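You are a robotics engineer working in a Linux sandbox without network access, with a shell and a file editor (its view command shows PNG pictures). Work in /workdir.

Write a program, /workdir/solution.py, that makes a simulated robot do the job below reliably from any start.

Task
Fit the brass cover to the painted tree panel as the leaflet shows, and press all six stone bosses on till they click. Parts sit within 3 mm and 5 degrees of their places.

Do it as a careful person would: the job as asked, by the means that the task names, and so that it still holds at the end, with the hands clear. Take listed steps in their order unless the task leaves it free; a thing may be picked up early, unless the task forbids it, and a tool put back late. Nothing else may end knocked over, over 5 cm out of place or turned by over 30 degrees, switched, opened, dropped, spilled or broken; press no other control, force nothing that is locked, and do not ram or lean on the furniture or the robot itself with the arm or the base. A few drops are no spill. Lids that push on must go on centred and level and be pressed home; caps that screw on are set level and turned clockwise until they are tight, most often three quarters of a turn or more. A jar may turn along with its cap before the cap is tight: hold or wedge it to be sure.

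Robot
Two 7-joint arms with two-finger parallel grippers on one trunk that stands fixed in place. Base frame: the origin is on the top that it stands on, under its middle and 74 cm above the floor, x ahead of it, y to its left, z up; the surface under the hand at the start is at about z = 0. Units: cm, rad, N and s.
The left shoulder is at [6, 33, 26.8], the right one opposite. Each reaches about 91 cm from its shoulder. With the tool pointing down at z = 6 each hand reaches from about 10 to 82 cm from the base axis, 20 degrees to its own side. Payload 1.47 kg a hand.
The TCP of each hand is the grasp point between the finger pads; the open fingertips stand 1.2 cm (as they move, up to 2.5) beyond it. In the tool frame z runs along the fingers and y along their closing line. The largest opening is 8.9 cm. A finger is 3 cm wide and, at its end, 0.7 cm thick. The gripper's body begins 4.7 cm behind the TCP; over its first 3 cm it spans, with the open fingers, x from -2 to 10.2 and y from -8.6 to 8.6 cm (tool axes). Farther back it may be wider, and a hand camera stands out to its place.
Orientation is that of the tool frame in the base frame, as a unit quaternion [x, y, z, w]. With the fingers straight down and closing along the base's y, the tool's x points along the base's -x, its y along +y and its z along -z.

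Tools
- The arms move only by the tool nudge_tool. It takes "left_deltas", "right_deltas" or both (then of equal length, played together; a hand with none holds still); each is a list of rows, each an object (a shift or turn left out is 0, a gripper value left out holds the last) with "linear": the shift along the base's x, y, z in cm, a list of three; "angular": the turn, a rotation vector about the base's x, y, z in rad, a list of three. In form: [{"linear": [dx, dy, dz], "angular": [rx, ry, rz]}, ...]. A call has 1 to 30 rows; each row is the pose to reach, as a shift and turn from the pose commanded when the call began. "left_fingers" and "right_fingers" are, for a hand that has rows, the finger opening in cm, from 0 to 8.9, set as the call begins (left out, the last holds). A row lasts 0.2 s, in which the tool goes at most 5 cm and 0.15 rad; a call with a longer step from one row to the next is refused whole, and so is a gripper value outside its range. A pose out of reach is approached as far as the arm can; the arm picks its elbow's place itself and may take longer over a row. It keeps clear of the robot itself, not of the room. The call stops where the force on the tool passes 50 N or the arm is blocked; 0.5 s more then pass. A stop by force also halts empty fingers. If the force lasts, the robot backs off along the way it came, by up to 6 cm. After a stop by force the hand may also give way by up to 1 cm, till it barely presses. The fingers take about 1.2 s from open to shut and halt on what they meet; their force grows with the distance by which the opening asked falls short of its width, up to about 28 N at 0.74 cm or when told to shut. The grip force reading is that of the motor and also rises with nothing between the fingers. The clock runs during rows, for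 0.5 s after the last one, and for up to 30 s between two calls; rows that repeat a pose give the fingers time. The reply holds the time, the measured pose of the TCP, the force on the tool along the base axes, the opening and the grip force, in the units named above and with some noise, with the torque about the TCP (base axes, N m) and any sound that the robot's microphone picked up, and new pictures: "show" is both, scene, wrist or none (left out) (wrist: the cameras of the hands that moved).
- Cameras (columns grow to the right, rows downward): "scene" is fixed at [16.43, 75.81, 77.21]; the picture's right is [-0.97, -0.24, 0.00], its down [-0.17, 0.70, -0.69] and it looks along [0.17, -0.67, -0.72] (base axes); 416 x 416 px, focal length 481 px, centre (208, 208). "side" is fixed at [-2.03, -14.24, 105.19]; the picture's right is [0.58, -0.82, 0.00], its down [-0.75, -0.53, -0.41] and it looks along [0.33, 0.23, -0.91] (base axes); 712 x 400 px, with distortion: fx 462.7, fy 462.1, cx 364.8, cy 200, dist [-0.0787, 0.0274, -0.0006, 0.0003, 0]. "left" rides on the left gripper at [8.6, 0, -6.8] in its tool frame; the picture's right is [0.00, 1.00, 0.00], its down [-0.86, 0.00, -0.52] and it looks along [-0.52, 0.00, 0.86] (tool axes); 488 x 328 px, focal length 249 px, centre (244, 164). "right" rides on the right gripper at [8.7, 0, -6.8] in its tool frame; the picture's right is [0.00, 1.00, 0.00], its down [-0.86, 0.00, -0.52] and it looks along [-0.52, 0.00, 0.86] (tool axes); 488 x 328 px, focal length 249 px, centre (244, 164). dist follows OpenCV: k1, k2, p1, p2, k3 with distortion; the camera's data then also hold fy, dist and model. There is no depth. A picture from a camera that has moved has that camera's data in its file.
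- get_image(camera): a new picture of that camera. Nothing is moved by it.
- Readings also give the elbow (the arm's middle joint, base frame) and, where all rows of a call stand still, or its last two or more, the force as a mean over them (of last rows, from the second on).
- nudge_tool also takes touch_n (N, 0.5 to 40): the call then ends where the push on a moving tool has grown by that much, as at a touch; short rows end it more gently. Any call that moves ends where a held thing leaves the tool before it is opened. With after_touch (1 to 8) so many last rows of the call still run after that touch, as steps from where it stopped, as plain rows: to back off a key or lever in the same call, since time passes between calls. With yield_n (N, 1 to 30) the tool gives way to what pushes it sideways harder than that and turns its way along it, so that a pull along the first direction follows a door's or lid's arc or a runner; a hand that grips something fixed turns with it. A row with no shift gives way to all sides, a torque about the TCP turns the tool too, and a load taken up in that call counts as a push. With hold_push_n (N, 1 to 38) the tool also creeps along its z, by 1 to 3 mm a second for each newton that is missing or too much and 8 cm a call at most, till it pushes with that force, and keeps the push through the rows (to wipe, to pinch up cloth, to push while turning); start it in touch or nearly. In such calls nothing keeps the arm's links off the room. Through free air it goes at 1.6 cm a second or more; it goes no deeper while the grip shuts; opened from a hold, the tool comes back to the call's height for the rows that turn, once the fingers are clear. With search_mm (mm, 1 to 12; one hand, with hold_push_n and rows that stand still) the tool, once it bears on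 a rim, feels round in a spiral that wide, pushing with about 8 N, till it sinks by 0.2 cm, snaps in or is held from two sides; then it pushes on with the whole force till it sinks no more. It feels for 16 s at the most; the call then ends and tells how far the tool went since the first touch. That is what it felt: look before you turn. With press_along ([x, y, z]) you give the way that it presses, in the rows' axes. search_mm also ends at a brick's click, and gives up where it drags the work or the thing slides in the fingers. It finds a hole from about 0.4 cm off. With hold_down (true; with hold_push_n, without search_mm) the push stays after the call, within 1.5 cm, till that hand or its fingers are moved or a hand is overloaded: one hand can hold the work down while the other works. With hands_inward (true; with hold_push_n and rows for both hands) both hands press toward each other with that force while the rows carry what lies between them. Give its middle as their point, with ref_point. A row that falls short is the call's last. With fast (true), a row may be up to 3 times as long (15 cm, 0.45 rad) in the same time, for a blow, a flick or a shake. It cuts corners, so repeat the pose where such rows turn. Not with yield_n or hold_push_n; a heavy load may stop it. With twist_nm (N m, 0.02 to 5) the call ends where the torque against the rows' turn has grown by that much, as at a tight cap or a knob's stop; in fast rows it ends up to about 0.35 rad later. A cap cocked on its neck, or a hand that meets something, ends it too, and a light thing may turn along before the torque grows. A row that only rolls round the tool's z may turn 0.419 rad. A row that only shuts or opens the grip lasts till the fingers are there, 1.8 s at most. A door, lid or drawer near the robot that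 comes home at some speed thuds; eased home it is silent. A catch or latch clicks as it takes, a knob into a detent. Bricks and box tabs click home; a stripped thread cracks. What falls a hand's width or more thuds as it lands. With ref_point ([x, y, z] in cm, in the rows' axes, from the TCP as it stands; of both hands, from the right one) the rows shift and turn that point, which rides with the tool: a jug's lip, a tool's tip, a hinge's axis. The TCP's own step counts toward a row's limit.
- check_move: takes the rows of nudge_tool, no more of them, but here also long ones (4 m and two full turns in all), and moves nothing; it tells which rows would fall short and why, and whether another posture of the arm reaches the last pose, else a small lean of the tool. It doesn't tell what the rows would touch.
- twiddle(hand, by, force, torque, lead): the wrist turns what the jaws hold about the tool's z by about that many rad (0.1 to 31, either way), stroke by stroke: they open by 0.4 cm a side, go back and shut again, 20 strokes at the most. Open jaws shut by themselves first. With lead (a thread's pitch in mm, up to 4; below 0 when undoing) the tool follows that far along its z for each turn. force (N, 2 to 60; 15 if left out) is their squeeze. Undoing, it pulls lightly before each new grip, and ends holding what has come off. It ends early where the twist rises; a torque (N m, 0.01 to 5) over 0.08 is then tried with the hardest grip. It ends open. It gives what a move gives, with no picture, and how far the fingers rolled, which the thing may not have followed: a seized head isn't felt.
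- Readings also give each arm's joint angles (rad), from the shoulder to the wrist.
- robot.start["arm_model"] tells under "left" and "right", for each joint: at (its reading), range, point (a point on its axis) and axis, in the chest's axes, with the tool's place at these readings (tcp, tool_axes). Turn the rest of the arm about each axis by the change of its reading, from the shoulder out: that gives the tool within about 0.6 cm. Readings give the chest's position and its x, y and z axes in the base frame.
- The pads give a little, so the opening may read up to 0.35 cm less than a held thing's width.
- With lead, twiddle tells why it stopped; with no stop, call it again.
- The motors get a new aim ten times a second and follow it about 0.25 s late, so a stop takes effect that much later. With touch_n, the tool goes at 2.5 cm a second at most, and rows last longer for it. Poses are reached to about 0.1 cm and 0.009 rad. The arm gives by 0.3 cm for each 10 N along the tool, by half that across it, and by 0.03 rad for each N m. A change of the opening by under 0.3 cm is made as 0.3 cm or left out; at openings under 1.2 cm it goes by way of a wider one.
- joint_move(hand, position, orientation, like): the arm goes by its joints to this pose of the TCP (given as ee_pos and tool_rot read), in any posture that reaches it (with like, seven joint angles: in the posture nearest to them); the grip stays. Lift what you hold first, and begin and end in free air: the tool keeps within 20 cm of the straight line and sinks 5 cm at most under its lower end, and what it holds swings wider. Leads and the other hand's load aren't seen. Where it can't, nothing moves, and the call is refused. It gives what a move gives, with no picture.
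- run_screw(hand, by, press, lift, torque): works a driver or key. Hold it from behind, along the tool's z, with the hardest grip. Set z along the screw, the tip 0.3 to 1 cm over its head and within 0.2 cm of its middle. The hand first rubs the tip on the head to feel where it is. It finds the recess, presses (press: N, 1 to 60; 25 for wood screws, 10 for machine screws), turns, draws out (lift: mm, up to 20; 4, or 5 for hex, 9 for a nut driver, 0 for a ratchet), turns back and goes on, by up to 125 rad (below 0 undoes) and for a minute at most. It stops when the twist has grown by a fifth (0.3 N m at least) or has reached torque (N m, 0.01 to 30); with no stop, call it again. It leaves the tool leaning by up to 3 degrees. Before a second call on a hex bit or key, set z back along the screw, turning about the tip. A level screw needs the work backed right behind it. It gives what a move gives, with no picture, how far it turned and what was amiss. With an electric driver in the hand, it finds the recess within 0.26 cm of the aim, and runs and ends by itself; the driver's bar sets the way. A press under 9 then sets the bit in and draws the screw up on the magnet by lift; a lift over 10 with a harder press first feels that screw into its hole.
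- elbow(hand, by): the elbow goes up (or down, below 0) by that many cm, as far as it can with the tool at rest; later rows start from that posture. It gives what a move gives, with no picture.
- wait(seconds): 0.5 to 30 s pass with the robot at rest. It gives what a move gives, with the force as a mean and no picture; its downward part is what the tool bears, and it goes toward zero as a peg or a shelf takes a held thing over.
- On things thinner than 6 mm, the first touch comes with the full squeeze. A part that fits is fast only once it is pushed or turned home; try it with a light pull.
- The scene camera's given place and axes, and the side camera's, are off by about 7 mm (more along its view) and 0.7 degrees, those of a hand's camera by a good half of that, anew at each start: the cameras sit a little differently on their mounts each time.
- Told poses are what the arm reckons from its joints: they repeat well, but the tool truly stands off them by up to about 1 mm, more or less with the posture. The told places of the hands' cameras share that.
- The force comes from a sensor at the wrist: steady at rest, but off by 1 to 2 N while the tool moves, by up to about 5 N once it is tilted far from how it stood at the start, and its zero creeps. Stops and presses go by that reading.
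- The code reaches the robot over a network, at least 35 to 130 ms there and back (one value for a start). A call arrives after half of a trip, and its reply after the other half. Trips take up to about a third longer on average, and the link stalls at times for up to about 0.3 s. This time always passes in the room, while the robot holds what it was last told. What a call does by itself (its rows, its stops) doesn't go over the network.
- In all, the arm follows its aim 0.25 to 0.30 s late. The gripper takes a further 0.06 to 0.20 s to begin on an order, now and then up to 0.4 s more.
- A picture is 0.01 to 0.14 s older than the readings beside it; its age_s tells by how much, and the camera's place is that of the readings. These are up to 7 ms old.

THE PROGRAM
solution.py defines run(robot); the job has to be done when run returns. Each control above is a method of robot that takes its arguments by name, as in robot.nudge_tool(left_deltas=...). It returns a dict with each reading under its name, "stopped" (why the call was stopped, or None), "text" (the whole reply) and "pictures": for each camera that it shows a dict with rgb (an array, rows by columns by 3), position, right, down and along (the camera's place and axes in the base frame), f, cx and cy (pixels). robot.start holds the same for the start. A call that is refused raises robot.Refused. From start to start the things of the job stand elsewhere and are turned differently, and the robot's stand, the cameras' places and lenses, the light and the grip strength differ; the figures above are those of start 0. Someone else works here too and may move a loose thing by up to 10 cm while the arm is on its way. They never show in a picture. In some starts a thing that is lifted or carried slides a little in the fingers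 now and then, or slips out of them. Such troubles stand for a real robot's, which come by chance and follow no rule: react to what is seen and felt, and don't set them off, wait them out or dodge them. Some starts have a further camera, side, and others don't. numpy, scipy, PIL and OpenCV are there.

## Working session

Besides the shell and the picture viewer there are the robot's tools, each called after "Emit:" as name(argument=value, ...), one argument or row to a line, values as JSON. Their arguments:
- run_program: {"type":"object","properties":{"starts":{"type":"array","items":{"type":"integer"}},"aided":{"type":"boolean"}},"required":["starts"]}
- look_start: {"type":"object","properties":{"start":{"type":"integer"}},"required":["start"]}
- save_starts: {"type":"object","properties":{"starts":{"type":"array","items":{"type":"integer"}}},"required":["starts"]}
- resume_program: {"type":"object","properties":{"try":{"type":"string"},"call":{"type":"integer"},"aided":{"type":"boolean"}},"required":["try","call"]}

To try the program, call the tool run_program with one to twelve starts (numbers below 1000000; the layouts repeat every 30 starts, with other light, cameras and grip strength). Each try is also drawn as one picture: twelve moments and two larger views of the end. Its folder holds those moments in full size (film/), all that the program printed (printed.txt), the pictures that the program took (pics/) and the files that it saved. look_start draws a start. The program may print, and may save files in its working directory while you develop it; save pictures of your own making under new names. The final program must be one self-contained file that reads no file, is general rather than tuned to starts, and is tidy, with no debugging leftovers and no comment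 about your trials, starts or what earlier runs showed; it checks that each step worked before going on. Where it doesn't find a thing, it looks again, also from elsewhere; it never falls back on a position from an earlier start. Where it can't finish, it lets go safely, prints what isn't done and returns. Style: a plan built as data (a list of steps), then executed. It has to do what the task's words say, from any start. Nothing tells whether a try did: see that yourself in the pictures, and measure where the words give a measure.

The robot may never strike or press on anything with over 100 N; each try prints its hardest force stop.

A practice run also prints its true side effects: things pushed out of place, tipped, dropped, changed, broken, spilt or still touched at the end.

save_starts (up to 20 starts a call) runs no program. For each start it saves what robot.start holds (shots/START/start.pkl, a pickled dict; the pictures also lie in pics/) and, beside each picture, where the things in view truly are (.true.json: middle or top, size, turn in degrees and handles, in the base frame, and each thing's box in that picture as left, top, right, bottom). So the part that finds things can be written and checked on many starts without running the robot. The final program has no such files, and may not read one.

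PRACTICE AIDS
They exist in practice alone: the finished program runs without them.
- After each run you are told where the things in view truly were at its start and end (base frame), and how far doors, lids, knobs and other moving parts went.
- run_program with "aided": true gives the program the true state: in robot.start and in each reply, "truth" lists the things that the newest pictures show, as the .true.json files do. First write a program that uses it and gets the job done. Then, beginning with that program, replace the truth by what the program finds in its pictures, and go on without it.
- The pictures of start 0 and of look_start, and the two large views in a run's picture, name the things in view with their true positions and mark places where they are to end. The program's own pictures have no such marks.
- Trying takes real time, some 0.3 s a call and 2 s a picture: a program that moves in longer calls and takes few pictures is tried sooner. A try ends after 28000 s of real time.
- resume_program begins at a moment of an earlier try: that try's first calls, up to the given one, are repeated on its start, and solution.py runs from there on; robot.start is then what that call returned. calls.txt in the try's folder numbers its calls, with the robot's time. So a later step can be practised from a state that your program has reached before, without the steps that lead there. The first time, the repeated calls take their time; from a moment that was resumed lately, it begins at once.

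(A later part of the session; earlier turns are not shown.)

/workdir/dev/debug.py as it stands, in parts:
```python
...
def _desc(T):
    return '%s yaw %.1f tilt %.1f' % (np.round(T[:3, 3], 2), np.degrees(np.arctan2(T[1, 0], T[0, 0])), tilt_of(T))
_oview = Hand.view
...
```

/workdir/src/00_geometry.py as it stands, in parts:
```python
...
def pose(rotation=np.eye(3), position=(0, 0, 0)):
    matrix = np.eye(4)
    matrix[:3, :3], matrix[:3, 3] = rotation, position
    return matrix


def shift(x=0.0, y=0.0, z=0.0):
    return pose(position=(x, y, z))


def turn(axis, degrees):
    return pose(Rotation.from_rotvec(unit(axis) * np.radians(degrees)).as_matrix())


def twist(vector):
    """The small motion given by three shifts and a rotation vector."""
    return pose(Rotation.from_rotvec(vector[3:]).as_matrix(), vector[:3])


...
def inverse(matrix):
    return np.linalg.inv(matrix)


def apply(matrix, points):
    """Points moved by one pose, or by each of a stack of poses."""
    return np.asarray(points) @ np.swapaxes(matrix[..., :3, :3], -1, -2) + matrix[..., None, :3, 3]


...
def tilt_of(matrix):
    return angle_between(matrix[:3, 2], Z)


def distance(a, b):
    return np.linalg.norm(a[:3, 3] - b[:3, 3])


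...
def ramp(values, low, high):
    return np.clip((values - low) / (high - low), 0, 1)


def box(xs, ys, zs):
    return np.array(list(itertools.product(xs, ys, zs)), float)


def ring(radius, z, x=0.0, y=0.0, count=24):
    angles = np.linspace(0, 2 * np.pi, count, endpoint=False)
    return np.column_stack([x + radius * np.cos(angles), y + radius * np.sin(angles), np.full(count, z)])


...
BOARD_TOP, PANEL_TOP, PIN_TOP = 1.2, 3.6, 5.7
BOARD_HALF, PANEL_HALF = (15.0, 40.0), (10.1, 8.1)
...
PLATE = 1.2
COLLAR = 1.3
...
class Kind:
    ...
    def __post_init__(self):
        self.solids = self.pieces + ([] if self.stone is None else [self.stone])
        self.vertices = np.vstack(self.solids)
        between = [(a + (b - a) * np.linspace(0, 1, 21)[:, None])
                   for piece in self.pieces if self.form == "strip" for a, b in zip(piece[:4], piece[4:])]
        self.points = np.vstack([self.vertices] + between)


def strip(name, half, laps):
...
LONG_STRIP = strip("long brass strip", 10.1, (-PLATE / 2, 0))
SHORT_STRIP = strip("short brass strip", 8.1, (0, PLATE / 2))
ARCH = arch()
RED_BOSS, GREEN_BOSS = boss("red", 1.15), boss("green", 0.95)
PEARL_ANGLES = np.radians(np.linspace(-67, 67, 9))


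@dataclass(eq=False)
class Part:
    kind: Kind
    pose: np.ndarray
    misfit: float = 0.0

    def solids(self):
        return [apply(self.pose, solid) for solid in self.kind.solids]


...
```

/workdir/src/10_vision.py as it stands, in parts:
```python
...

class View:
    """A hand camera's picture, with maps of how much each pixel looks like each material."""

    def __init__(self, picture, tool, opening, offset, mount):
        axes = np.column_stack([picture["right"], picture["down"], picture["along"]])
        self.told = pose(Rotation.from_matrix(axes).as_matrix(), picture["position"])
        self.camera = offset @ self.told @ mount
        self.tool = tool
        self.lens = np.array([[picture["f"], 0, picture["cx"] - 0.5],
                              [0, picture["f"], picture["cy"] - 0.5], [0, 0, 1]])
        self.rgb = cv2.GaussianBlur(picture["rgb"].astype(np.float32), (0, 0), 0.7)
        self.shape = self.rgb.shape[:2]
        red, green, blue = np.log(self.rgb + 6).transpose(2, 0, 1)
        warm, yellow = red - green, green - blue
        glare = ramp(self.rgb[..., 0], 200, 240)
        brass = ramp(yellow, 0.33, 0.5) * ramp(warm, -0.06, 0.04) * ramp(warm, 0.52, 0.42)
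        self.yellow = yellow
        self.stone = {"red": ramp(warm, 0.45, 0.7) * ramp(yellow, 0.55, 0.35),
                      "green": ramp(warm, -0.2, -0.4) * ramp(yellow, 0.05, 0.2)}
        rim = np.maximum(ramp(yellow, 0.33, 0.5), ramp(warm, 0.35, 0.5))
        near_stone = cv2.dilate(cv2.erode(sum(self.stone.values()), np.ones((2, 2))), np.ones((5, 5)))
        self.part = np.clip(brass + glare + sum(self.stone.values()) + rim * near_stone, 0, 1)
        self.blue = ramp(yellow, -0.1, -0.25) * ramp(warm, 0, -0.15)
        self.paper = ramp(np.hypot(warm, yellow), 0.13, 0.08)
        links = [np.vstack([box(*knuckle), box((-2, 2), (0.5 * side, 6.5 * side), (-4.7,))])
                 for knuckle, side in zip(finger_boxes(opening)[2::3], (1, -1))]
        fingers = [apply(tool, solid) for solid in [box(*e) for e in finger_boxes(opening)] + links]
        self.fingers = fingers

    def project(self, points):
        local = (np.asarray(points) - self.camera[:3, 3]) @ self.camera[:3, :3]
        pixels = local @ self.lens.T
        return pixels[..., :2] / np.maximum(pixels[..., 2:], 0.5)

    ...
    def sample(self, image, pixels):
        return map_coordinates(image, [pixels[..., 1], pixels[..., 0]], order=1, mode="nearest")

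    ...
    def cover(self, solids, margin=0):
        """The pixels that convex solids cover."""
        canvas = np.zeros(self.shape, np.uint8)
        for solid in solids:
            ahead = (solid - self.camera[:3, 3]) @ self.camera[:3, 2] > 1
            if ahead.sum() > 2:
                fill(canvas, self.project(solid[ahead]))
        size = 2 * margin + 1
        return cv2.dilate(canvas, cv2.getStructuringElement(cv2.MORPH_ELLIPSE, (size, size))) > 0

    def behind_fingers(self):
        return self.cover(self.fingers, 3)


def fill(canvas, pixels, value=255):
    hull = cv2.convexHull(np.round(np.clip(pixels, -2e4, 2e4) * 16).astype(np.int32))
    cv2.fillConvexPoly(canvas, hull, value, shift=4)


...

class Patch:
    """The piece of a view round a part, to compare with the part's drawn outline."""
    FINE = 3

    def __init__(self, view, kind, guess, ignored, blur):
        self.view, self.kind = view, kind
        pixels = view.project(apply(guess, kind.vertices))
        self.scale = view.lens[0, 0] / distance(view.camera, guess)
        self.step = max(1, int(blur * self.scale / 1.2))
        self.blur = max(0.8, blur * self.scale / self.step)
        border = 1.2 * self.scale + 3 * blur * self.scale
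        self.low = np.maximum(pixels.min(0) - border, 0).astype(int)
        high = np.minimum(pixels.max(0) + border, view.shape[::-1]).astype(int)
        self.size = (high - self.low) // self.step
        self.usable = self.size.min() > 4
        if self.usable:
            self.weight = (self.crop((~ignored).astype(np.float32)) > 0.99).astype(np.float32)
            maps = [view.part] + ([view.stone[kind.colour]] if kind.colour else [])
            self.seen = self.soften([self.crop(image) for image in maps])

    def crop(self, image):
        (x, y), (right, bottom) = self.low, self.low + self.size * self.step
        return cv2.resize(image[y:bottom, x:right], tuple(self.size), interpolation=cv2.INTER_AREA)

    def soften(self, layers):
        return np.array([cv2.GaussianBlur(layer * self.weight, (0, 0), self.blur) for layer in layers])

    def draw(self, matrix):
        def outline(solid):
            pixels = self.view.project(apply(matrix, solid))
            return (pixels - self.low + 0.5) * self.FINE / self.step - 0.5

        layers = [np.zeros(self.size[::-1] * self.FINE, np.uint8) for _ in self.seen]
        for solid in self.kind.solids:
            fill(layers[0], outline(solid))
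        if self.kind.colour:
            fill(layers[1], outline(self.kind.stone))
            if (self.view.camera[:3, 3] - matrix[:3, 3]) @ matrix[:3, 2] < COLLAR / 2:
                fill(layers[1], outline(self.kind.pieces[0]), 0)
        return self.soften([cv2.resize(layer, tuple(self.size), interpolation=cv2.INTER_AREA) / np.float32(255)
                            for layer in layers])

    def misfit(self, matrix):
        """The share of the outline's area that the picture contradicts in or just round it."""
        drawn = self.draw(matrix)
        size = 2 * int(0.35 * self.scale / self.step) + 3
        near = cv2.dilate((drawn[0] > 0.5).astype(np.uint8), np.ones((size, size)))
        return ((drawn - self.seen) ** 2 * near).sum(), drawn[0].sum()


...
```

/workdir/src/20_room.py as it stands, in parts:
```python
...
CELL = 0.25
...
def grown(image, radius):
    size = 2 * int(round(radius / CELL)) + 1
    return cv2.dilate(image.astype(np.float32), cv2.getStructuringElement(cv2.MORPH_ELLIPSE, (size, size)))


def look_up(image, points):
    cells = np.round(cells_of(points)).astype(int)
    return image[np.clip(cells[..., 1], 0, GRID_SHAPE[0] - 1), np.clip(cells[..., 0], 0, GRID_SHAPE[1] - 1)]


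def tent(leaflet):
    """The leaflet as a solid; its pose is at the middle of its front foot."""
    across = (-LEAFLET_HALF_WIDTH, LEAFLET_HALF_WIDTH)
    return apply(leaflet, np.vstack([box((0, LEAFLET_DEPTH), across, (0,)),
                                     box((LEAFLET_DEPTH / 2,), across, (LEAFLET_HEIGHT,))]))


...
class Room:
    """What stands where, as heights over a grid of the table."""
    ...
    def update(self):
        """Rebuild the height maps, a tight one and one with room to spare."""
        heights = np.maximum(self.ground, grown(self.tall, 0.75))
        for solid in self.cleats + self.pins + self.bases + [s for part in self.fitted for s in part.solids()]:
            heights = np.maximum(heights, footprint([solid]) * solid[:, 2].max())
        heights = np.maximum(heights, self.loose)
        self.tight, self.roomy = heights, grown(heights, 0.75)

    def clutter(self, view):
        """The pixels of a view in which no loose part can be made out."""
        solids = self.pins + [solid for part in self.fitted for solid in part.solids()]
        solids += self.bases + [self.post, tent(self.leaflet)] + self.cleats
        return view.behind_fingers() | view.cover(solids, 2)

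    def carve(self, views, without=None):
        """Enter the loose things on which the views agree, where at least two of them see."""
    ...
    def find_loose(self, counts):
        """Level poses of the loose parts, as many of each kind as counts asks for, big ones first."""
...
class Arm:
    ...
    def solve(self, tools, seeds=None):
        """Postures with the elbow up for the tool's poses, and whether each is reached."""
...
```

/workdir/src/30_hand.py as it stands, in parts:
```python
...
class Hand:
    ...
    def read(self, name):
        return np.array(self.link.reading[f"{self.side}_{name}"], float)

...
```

View /workdir/start0/pics/000_side.png

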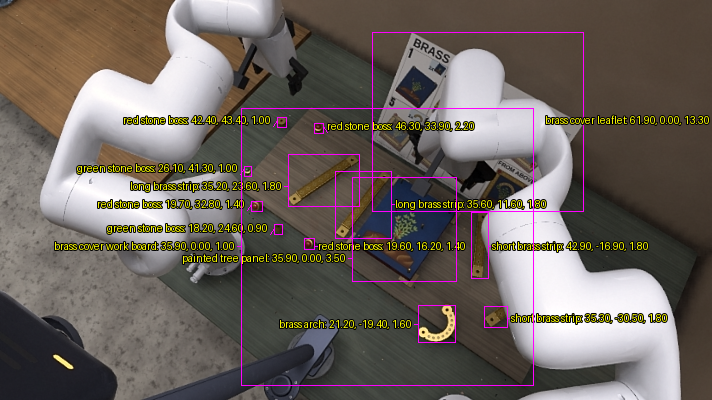

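```bash
cd /workdir && cat > dev/off.py <<'EOF'
"""offline helpers: exec(open('dev/off.py').read())"""
import glob, pickle, sys, json, time
src=''.join(open(f).read() for f in sorted(glob.glob('/workdir/src/*.py')))
open('/tmp/clean_src.py','w').write(src)
exec(compile(src,'/tmp/clean_src.py','exec'))
np.set_printoptions(suppress=True, linewidth=200, precision=2)
KINDS={k.name:k for k in (LONG_STRIP,SHORT_STRIP,ARCH,RED_BOSS,GREEN_BOSS)}
def load(run):
    d=glob.glob(f'/workdir/runs/{int(run):03d}_*')[0]
    return pickle.load(open(d+'/log.pkl','rb'))
def mkview(L,i):
    e=L['views'][i]
    pic=dict(e['pic']); pic['rgb']=cv2.imdecode(e['jpg'],1)
    v=View(pic,e['tool'],e['opening'],e['offset'],e['mount']); v.raw=pic['rgb']; v.index=i; v.side=e['side']
    return v
def desc(T): return '%s yaw %.1f tilt %.1f' % (np.round(T[:3, 3], 2), np.degrees(np.arctan2(T[1, 0], T[0, 0])), tilt_of(T))
def crop(v,parts,size=300,img=None,margin=1.0,outline=True):
    pts=np.vstack([v.project(apply(p.pose,p.kind.vertices)) for p in parts])
    sc=v.lens[0,0]/distance(v.camera,parts[0].pose)
    c=(pts.min(0)+pts.max(0))/2; h=(pts.max(0)-pts.min(0)).max()/2+margin*sc
    k=size/(2*h)
    M=np.array([[k,0,size/2-k*c[0]],[0,k,size/2-k*c[1]]])
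    im=v.raw if img is None else np.dstack([np.clip(img*255,0,255)]*3).astype(np.uint8) if img.ndim==2 else img
    out=cv2.warpAffine(im,M,(size,size),flags=cv2.INTER_CUBIC)
    if outline:
      for p,col in zip(parts,[(0,255,255),(255,0,255),(255,255,255)]*3):
        m=np.zeros((size,size),np.uint8)
        for s in p.solids(): fill(m,v.project(s)@M[:,:2].T+M[:,2])
        cs,_=cv2.findContours(m,cv2.RETR_LIST,cv2.CHAIN_APPROX_NONE); cv2.drawContours(out,cs,-1,col,1)
        if p.kind.stone is not None:
            m=np.zeros((size,size),np.uint8); fill(m,v.project(apply(p.pose,p.kind.stone))@M[:,:2].T+M[:,2])
            cs,_=cv2.findContours(m,cv2.RETR_LIST,cv2.CHAIN_APPROX_NONE); cv2.drawContours(out,cs,-1,col,1)
    return out
def sheet(tiles,cols,name='/workdir/v.png'):
    h,w=tiles[0].shape[:2]
    tiles=list(tiles)+[np.zeros((h,w,3),np.uint8)]*(-len(tiles)%cols)
    im=np.vstack([np.hstack(tiles[i:i+cols]) for i in range(0,len(tiles),cols)])
    cv2.imwrite(name,im[...,::-1])
def label(im,t):
    im=np.ascontiguousarray(im); cv2.putText(im,t,(3,12),cv2.FONT_HERSHEY_SIMPLEX,0.4,(255,255,255),1); return im
EOF
cat > /tmp/a.py <<'EOF'
exec(open('/workdir/dev/off.py').read())
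L=load(6)
tiles=[]
for k in (4,8,9,11,14,15):
    f=L['fits'][k]; p=Part(KINDS[f['kind']],f['pose'])
    for i in f['views']:
        v=mkview(L,i)
        tiles+=[label(crop(v,[p],220,outline=False),str(k)),crop(v,[p],220,v.part),crop(v,[p],220,v.stone[p.kind.colour])]
sheet(tiles,6)
EOF
python3 /tmp/a.py
```

```text
(no output)
```

View /workdir/v.png

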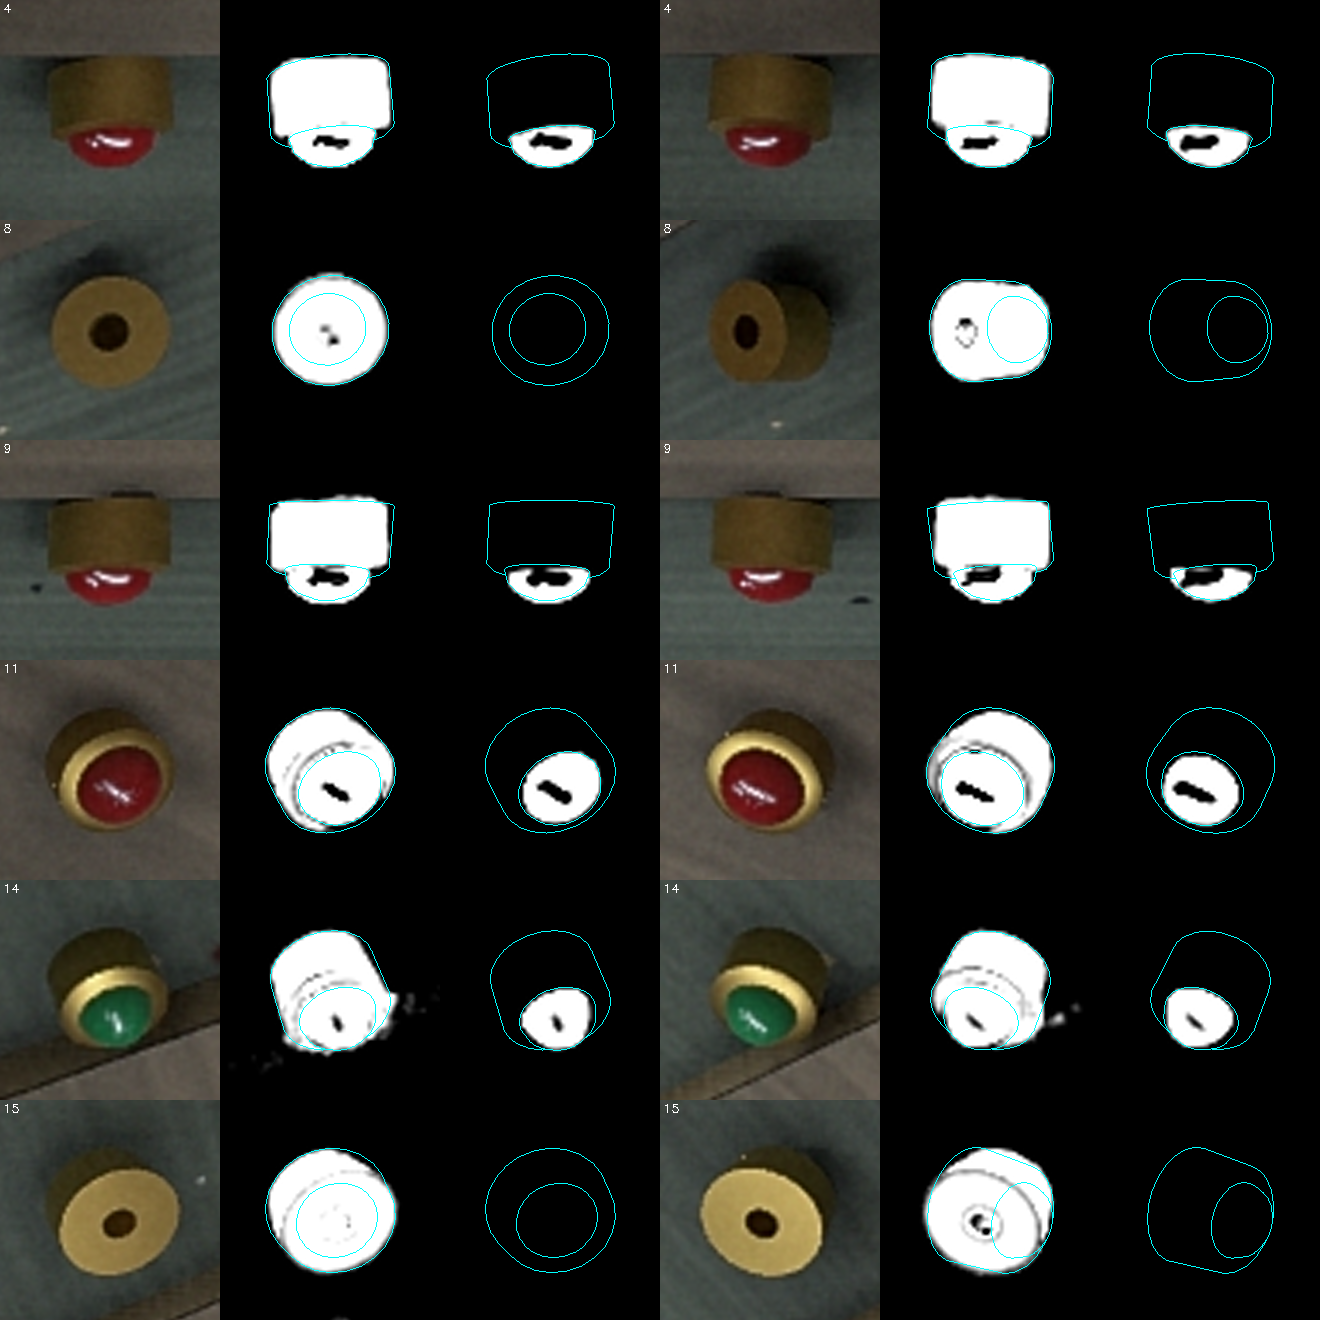

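```bash
cd /workdir && cat > /tmp/a.py <<'EOF'
exec(open('/workdir/dev/off.py').read())
L=load(6)
room=Room(L['panel'],L['leaflet'])
vs=[mkview(L,i) for i in L['survey']]
room.carve(vs)
o=(np.clip(room.outlines,0,1)*255).astype(np.uint8)
im=np.dstack([o,o,(room.ground*40).astype(np.uint8)])[120:560,60:290].transpose(1,0,2)[::-1,::-1]
im=cv2.resize(im,None,fx=3,fy=3,interpolation=cv2.INTER_NEAREST)
tiles=[]
for i in (0,1,4,7):
    v=vs[i]; t=v.raw.copy(); c=room.clutter(v); t[c]=t[c]//2+np.array([0,0,80],np.uint8)
    tiles+=[t,np.dstack([(v.part*255).astype(np.uint8)]*3)]
a=np.vstack([np.hstack(tiles[:4]),np.hstack(tiles[4:])])
a=cv2.resize(a,(im.shape[1],int(a.shape[0]*im.shape[1]/a.shape[1])),interpolation=cv2.INTER_AREA)
cv2.imwrite('/workdir/v.png',np.vstack([im,a])[...,::-1])
EOF
python3 /tmp/a.py
```

```text
(no output)
```

View /workdir/v.png

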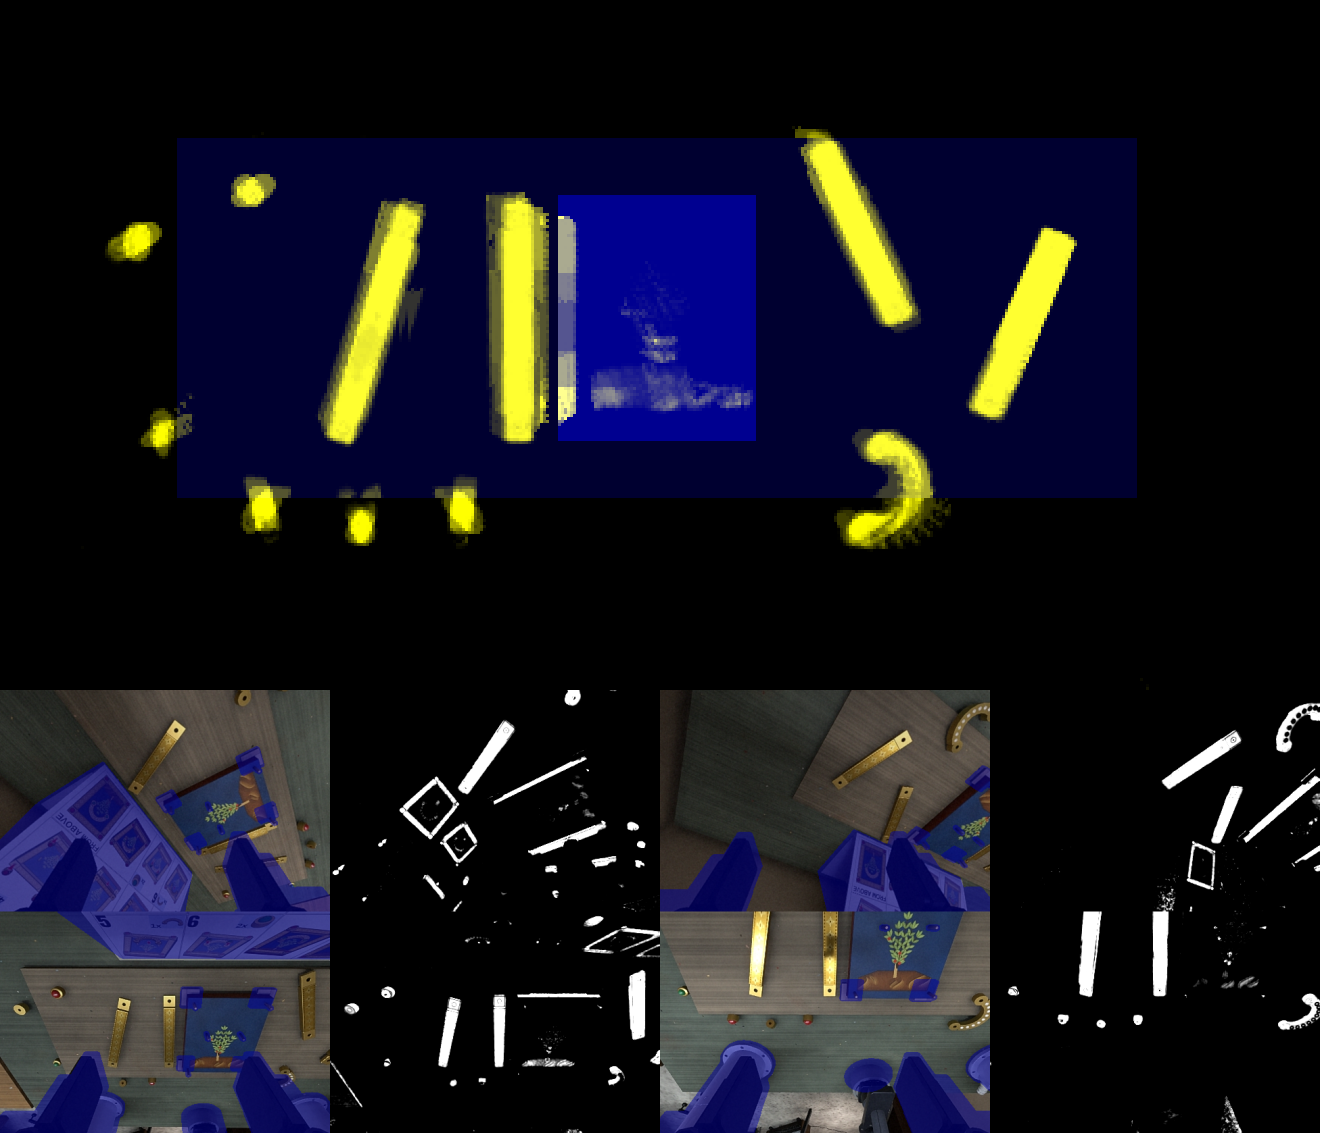

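```bash
cd /workdir && python3 - <<'EOF'
import re
p='src/00_geometry.py'; s=open(p).read()
s=s.replace('''class Part:
    kind: Kind
    pose: np.ndarray
    misfit: float = 0.0
''','''class Part:
    """A part at a pose. misfit is the share of it that pictures contradict, gain the area they bear out."""
    kind: Kind
    pose: np.ndarray
    misfit: float = 0.0
    gain: float = 0.0
''')
s=s.replace('''PEARL_ANGLES = np.radians(np.linspace(-67, 67, 9))
''','''KINDS = [LONG_STRIP, SHORT_STRIP, ARCH, RED_BOSS, GREEN_BOSS]
PEARL_ANGLES = np.radians(np.linspace(-67, 67, 9))
BORE = ring(0.31, -COLLAR / 2)
''')
s=s.replace('''        self.points = np.vstack([self.vertices] + between)
''','''        self.points = np.vstack([self.vertices] + between)
        self.underside = -self.vertices[:, 2].min()
''')
open(p,'w').write(s)

p='src/10_vision.py'; s=open(p).read()
s=s.replace('''class View:
    """A hand''','''def disc(radius):
    return cv2.getStructuringElement(cv2.MORPH_ELLIPSE, (2 * radius + 1,) * 2)


def filled(image):
    """A map with its small enclosed gaps, such as highlights and pearls, filled in."""
    image = cv2.morphologyEx(image.astype(np.float32), cv2.MORPH_CLOSE, np.ones((3, 3)))
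    _, labels, stats, _ = cv2.connectedComponentsWithStats((image < 0.5).astype(np.uint8), connectivity=4)
    gaps = (stats[labels, cv2.CC_STAT_AREA] < 300) & (labels > 0)
    return np.maximum(image, cv2.dilate(gaps.astype(np.float32), disc(1)))


class View:
    """A hand''')
s=s.replace('''        self.stone = {"red": ramp(warm, 0.45, 0.7) * ramp(yellow, 0.55, 0.35),
                      "green": ramp(warm, -0.2, -0.4) * ramp(yellow, 0.05, 0.2)}
        rim = np.maximum(ramp(yellow, 0.33, 0.5), ramp(warm, 0.35, 0.5))
        near_stone = cv2.dilate(cv2.erode(sum(self.stone.values()), np.ones((2, 2))), np.ones((5, 5)))
        self.part = np.clip(brass + glare + sum(self.stone.values()) + rim * near_stone, 0, 1)
''','''        self.stone = {"red": filled(ramp(warm, 0.45, 0.7) * ramp(yellow, 0.55, 0.35)),
                      "green": filled(ramp(warm, -0.2, -0.4) * ramp(yellow, 0.05, 0.2))}
        stones = np.maximum(*self.stone.values())
        rim = np.maximum(ramp(yellow, 0.33, 0.5), ramp(warm, 0.35, 0.5))
        near_stone = cv2.dilate(cv2.erode(stones, np.ones((2, 2))), np.ones((5, 5)))
        self.part = filled(np.clip(brass + glare + stones + rim * near_stone, 0, 1))
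        light = self.rgb.max(2) + 6
        sunk = ramp(cv2.morphologyEx(light, cv2.MORPH_CLOSE, disc(8)) / light, 1.5, 2.1)
        self.bore = sunk * cv2.erode(self.part, disc(2))
''')
s=s.replace('''        size = 2 * margin + 1
        return cv2.dilate(canvas, cv2.getStructuringElement(cv2.MORPH_ELLIPSE, (size, size))) > 0
''','''        return cv2.dilate(canvas, disc(margin)) > 0
''')
a=s.index('class Patch:')
s=s[:a]+'''class Patch:
    """The piece of a view round a part, to compare with the part's drawn outline."""
    FINE = 3

    def __init__(self, view, kind, guess, ignored, blur):
        self.view, self.kind = view, kind
        pixels = view.project(apply(guess, kind.vertices))
        self.scale = view.lens[0, 0] / distance(view.camera, guess)
        self.step = max(1, int(blur * self.scale / 1.2))
        self.blur = max(0.8, blur * self.scale / self.step)
        border = 1.2 * self.scale + 3 * blur * self.scale
        self.low = np.maximum(pixels.min(0) - border, 0).astype(int)
        high = np.minimum(pixels.max(0) + border, view.shape[::-1]).astype(int)
        self.size = (high - self.low) // self.step
        self.usable = self.size.min() > 4
        if self.usable:
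            self.weight = (self.crop((~ignored).astype(np.float32)) > 0.99).astype(np.float32)
            maps = [view.part] + ([view.stone[kind.colour], view.bore] if kind.colour else [])
            self.seen = self.soften([self.crop(image) for image in maps])

    def crop(self, image):
        (x, y), (right, bottom) = self.low, self.low + self.size * self.step
        return cv2.resize(image[y:bottom, x:right], tuple(self.size), interpolation=cv2.INTER_AREA)

    def soften(self, layers):
        return np.array([cv2.GaussianBlur(layer * self.weight, (0, 0), self.blur) for layer in layers])

    def draw(self, matrix):
        """The part's outline and, for a boss, those of its stone and its bore."""
        def outline(solid):
            pixels = self.view.project(apply(matrix, solid))
            return (pixels - self.low + 0.5) * self.FINE / self.step - 0.5

        layers = [np.zeros(self.size[::-1] * self.FINE, np.uint8) for _ in self.seen]
        for solid in self.kind.solids:
            fill(layers[0], outline(solid))
        if self.kind.colour:
            eye_height = (self.view.camera[:3, 3] - matrix[:3, 3]) @ matrix[:3, 2]
            fill(layers[1], outline(self.kind.stone))
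            if eye_height < COLLAR / 2:
                fill(layers[1], outline(self.kind.pieces[0]), 0)
            if eye_height < -COLLAR / 2:
                fill(layers[2], outline(BORE))
        return self.soften([cv2.resize(layer, tuple(self.size), interpolation=cv2.INTER_AREA) / np.float32(255)
                            for layer in layers])

    def areas(self, matrix):
        """The areas that the picture contradicts, that are drawn and that it bears out."""
        drawn = self.draw(matrix)
        near = cv2.dilate((drawn[0] > 0.5).astype(np.uint8), disc(int(0.35 * self.scale / self.step) + 1))
        wrong = (drawn[:2] - self.seen[:2]) ** 2 * near
        gain = (drawn * (2 * self.seen - drawn)).sum((1, 2)) @ [1, 1, 2][:len(drawn)]
        return np.array([wrong.sum(), drawn[0].sum(), gain]) * (self.step / self.scale) ** 2


class Evidence:
    """Views of a part, with the pixels to leave out of each."""

    def __init__(self, views, ignored):
        self.views, self.ignored = views, ignored

    def patches(self, kind, guess, blur):
        patches = [Patch(view, kind, guess, mask, blur) for view, mask in zip(self.views, self.ignored)]
        return [patch for patch in patches if patch.usable]

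    def judge(self, kind, matrix, patches=None):
        patches = self.patches(kind, matrix, 0.08) if patches is None else patches
        wrong, area, gain = np.sum([(0, 0, 0)] + [patch.areas(matrix) for patch in patches], 0)
        return Part(kind, matrix, wrong / area if area > 0.5 else 1.0, gain)

    def fit(self, kind, guess, spread, blurs=(0.25, 0.08)):
        """The part near guess whose outline fits the views best.

        spread says how far it may stray along and about each of its own axes.
        """
        lever = max(kind.half_length, 1.0)
        free = [k for k in range(6) if spread[k] > 0]
        prior = np.r_[1 / np.array(spread, float)[free] ** 2, 1 / 0.06 ** 2]
        values = np.zeros(6)
        for blur in blurs:
            patches = self.patches(kind, guess @ twist(values), blur)
            steps = np.diag(blur * np.array([1, 1, 1, 1 / min(lever, 2.5), 1 / lever, 1 / lever]))[free]
            for _ in range(6):
                normal, pull = np.diag(prior), -prior * np.r_[values[free], 0]
                for patch in patches:
                    drawn = patch.draw(guess @ twist(values))
                    slopes = [(patch.draw(guess @ twist(values + s)) - patch.draw(guess @ twist(values - s)))
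                              / (2 * s.sum()) for s in steps]
                    swell = np.hypot(*np.gradient(drawn, axis=(1, 2))) * patch.scale / patch.step
                    columns = np.reshape(slopes + [swell], (len(free) + 1, -1))
                    normal += columns @ columns.T
                    pull += columns @ (patch.seen - drawn).ravel()
                change = np.linalg.solve(normal, pull)[:-1]
                size = np.abs(change / steps.sum(1)).max()
                values[free] += change / max(1, size / 2.5)
                if size < 0.1:
                    break
        return self.judge(kind, guess @ twist(values), patches)

    def pearls_show(self, arch_pose):
        """Whether the arch's upper face is the one with the pearls."""
        def yellowness(view, angles):
            lift = np.sign(arch_pose[2, 2]) * (PLATE / 2 + 0.08)
            dots = np.column_stack([3.6 * np.cos(angles), 3.6 * np.sin(angles), 0 * angles + lift])
            return np.median(view.sample(view.yellow, view.project(apply(arch_pose, dots))))

        between = (PEARL_ANGLES[1:] + PEARL_ANGLES[:-1]) / 2
        return max(yellowness(view, between) - yellowness(view, PEARL_ANGLES) for view in self.views) > 0.1

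    def guesses(self, kind, rough):
        """Ways in which a part may lie near the level pose rough."""
        if kind.form == "arch":
            return [rough]
        if kind.form == "strip":
            return [rough @ turn(X, roll) for roll in (0, 180, 90, -90)]
        middle = self.fit(kind, rough, (1, 1, 1, 0, 0, 0), (0.4, 0.2)).pose @ shift(z=0.15)
        leans = [turn(Z, yaw) @ turn(Y, tilt) for tilt, count in ((0, 1), (40, 8), (90, 12), (135, 10), (180, 1))
                 for yaw in np.arange(count) * 360 / count]
        patches = self.patches(kind, middle, 0.15)
        guesses = [middle @ lean @ shift(z=-0.15) for lean in leans]
        return sorted(guesses, key=lambda guess: -self.judge(kind, guess, patches).gain)[:4]

    def recognise(self, kinds, rough):
        """The kind and the full pose of a loose part, whichever way up it lies."""
        spread = (1, 1, 1, 0.5, 0.5, 0 if kinds[0].form == "boss" else 0.5)
        fits = [self.fit(kind, guess, spread, (0.4, 0.15, 0.08))
                for kind in kinds for guess in self.guesses(kind, rough)]
        best = max(fits, key=lambda part: part.gain)
        if best.kind is ARCH and not self.pearls_show(best.pose):
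            best.pose = best.pose @ turn(X, 180)
        return best
'''
open(p,'w').write(s)

p='src/20_room.py'; s=open(p).read()
s=s.replace('''    size = 2 * int(round(radius / CELL)) + 1
    return cv2.dilate(image.astype(np.float32), cv2.getStructuringElement(cv2.MORPH_ELLIPSE, (size, size)))
''','''    return cv2.dilate(image.astype(np.float32), disc(int(round(radius / CELL))))
''')
s=s.replace('''        """Rebuild the height maps, a tight one and one with room to spare."""''','''        """Rebuild the height maps, from a tight one to one with much room to spare."""''')
s=s.replace('''        self.tight, self.roomy = heights, grown(heights, 0.75)

    def clutter(self, view):
        """The pixels of a view in which no loose part can be made out."""
        solids = self.pins + [solid for part in self.fitted for solid in part.solids()]
        solids += self.bases + [self.post, tent(self.leaflet)] + self.cleats
        return view.behind_fingers() | view.cover(solids, 2)
''','''        self.heights = [grown(heights, margin) for margin in (0, 0.25, 0.5, 0.75, 1.5)]

    def spare(self, points):
        """For each set of points, over how many of the height maps it stays: 0 is a collision."""
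        return sum((points[..., 2] - look_up(heights, points)).min(-1) > 0.1 for heights in self.heights)

    def clutter(self, view):
        """The pixels of a view in which no loose part can be made out."""
        solids = self.pins + [solid for part in self.fitted for solid in part.solids()]
        solids += self.bases + [self.post, tent(self.leaflet)] + self.cleats
        sides = view.cover([self.slab], 2) & ~view.cover([self.slab[1::2]])
        return view.behind_fingers() | view.cover(solids, 2) | sides

    def evidence(self, views, position):
        """Views of a loose part, without what may hide it or be taken for it."""
        ignored = [self.clutter(view) for view in views]
        if not look_up(grown(self.on_panel, 0.5), position):
            ignored = [mask | view.cover([self.slab]) for view, mask in zip(views, ignored)]
        for view, mask in zip(views, ignored):
            eye = apply(inverse(self.panel), view.camera[None, :3, 3])[0]
            for axis, sense in itertools.product((0, 1), (1, -1)):
                edge = BOARD_HALF[axis]
                spans = [(-half, half) for half in BOARD_HALF]
                if sense * eye[axis] < edge and not look_up(self.on_board, position):
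                    spans[axis] = (sense * (edge - 1.0), sense * edge)
                    mask |= view.cover([apply(self.panel, box(*spans, (BOARD_TOP,)))]) & (view.part < 0.5)
        return Evidence(views, ignored)
''')
open(p,'w').write(s)
EOF
cat > /tmp/a.py <<'EOF'
exec(open('/workdir/dev/off.py').read())
L=load(6)
room=Room(L['panel'],L['leaflet'])
vs=[mkview(L,i) for i in L['survey']]
room.carve(vs)
for p in room.find_loose({LONG_STRIP: 2, SHORT_STRIP: 2, ARCH: 1, RED_BOSS: 4, GREEN_BOSS: 2}):
    t=time.time()
    q=room.evidence(vs,p.pose[:3,3]).recognise([k for k in KINDS if k.form==p.kind.form],p.pose)
    print(p.kind.name,desc(p.pose),'%.2f'%p.misfit,'->',q.kind.name,desc(q.pose),'%.3f %.1f'%(q.misfit,q.gain),'%.1fs'%(time.time()-t))
tiles=[]
for k in (0,1,2,3,6,4,8,9,11,14,15):
    f=L['fits'][k]; kind=KINDS_BY[f['kind']]
    v2=[mkview(L,i) for i in f['views']]
    t=time.time()
    ev=room.evidence(v2,f['guess'][:3,3])
    q=ev.recognise([k for k in KINDS if k.form==kind.form],f['guess'])
    print(k,q.kind.name,desc(q.pose),'%.3f %.1f'%(q.misfit,q.gain),'%.1fs'%(time.time()-t))
    for v,m in zip(v2,ev.ignored):
        im=np.dstack([v.part*255,v.part*255*(1-v.bore),np.maximum(v.part*255*(1-np.maximum(*v.stone.values())),0)]).astype(np.uint8); im[m]=im[m]//2+np.array([0,0,100],np.uint8)
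        tiles+=[label(crop(v,[q],165,outline=False),str(k)),crop(v,[q],165,im)]
sheet(tiles,8)
EOF
sed -i 's/^KINDS=/KINDS_BY=/' dev/off.py; python3 /tmp/a.py; python3 -c "
import pickle;s=pickle.load(open('shots/0/start.pkl','rb'));print(s['arm_model']['left']['range'], s.keys())"
```

```text
long brass strip [35.5  23.75  1.8 ] yaw 165.0 tilt 0.0 0.11 -> long brass strip [35.26 23.72  1.93] yaw 163.2 tilt 2.1 0.035 242.4 1.1s
long brass strip [35.75 11.5   1.8 ] yaw 0.0 tilt 0.0 0.19 -> long brass strip [35.65 11.67  1.84] yaw 0.3 tilt 7.3 0.021 310.1 1.0s
short brass strip [ 35.25 -30.25   1.8 ] yaw 156.0 tilt 0.0 0.01 -> short brass strip [ 35.49 -30.35   2.16] yaw 158.3 tilt 173.1 0.016 128.4 1.0s
short brass strip [ 43.   -16.75   1.8 ] yaw 24.0 tilt 0.0 0.09 -> short brass strip [ 42.95 -16.78   1.99] yaw 24.4 tilt 6.9 0.022 264.4 1.3s
brass arch [ 21.75 -17.75   1.8 ] yaw -102.0 tilt 0.0 0.27 -> brass arch [ 21.73 -17.65   1.58] yaw -104.3 tilt 12.0 0.153 94.0 0.2s
green stone boss [18.5  24.75  0.6 ] yaw 0.0 tilt 0.0 0.13 -> green stone boss [18.49 24.76  1.19] yaw -0.1 tilt 133.7 0.139 14.1 1.6s
green stone boss [46.5 34.   1.8] yaw 0.0 tilt 0.0 0.14 -> red stone boss [46.34 33.99  1.99] yaw 0.1 tilt 5.0 0.178 12.1 0.7s
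green stone boss [42.25 43.5   0.6 ] yaw 0.0 tilt 0.0 0.18 -> green stone boss [42.41 43.45  1.23] yaw -179.8 tilt 171.8 0.042 10.7 0.8s
green stone boss [19.75 16.25  0.6 ] yaw 0.0 tilt 0.0 0.25 -> red stone boss [19.87 16.35  1.27] yaw 136.5 tilt 42.3 0.181 22.1 1.4s
green stone boss [20.  33.   0.6] yaw 0.0 tilt 0.0 0.28 -> red stone boss [20.03 32.95  1.18] yaw 161.1 tilt 59.3 0.152 17.6 1.3s
green stone boss [26.25 41.25  0.6 ] yaw 0.0 tilt 0.0 0.28 -> green stone boss [26.23 41.34  0.88] yaw 134.7 tilt 9.5 0.200 10.6 1.2s
0 short brass strip [ 35.5  -30.36   1.99] yaw 157.2 tilt 1.5 0.019 89.4 0.6s
1 brass arch [ 21.69 -17.73   1.43] yaw -104.4 tilt 12.7 0.066 44.2 0.1s
2 short brass strip [ 43.02 -16.68   1.93] yaw 24.1 tilt 4.5 0.014 95.2 0.7s
3 long brass strip [35.73 11.72  1.93] yaw 0.2 tilt 3.2 0.027 105.3 0.6s
6 long brass strip [35.28 23.72  1.89] yaw 163.2 tilt 0.3 0.020 110.9 0.7s
4 red stone boss [19.82 16.37  1.2 ] yaw -138.1 tilt 33.5 0.025 11.0 0.5s
8 green stone boss [18.49 24.79  1.09] yaw -33.4 tilt 137.0 0.013 7.7 0.6s
9 red stone boss [20.06 32.97  1.24] yaw 133.1 tilt 55.6 0.057 9.2 0.6s
11 red stone boss [46.35 34.06  1.98] yaw -91.0 tilt 3.8 0.051 13.0 0.4s
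14 green stone boss [26.16 41.45  0.8 ] yaw 135.0 tilt 2.4 0.040 9.8 0.6s
15 red stone boss [42.4  43.52  1.34] yaw 108.1 tilt 178.8 0.018 10.9 0.6s
[[-3.05433, 3.05433], [-2.02458, 2.05949], [-3.05433, 3.05433], [-0.05236, 3.15905], [-3.05433, 3.05433], [-1.65806, 3.10669], [-3.05433, 3.05433]] dict_keys(['stopped', 'text', 'time', 'left_ee_pos', 'left_tool_rot', 'left_wrist_force', 'left_wrist_torque', 'left_gripper_width', 'left_grip_force', 'left_joint angles', 'left_elbow', 'right_ee_pos', 'right_tool_rot', 'right_wrist_force', 'right_wrist_torque', 'right_gripper_width', 'right_grip_force', 'right_joint angles', 'right_elbow', 'chest position', 'chest axes', 'pictures', 'arm_model'])
```

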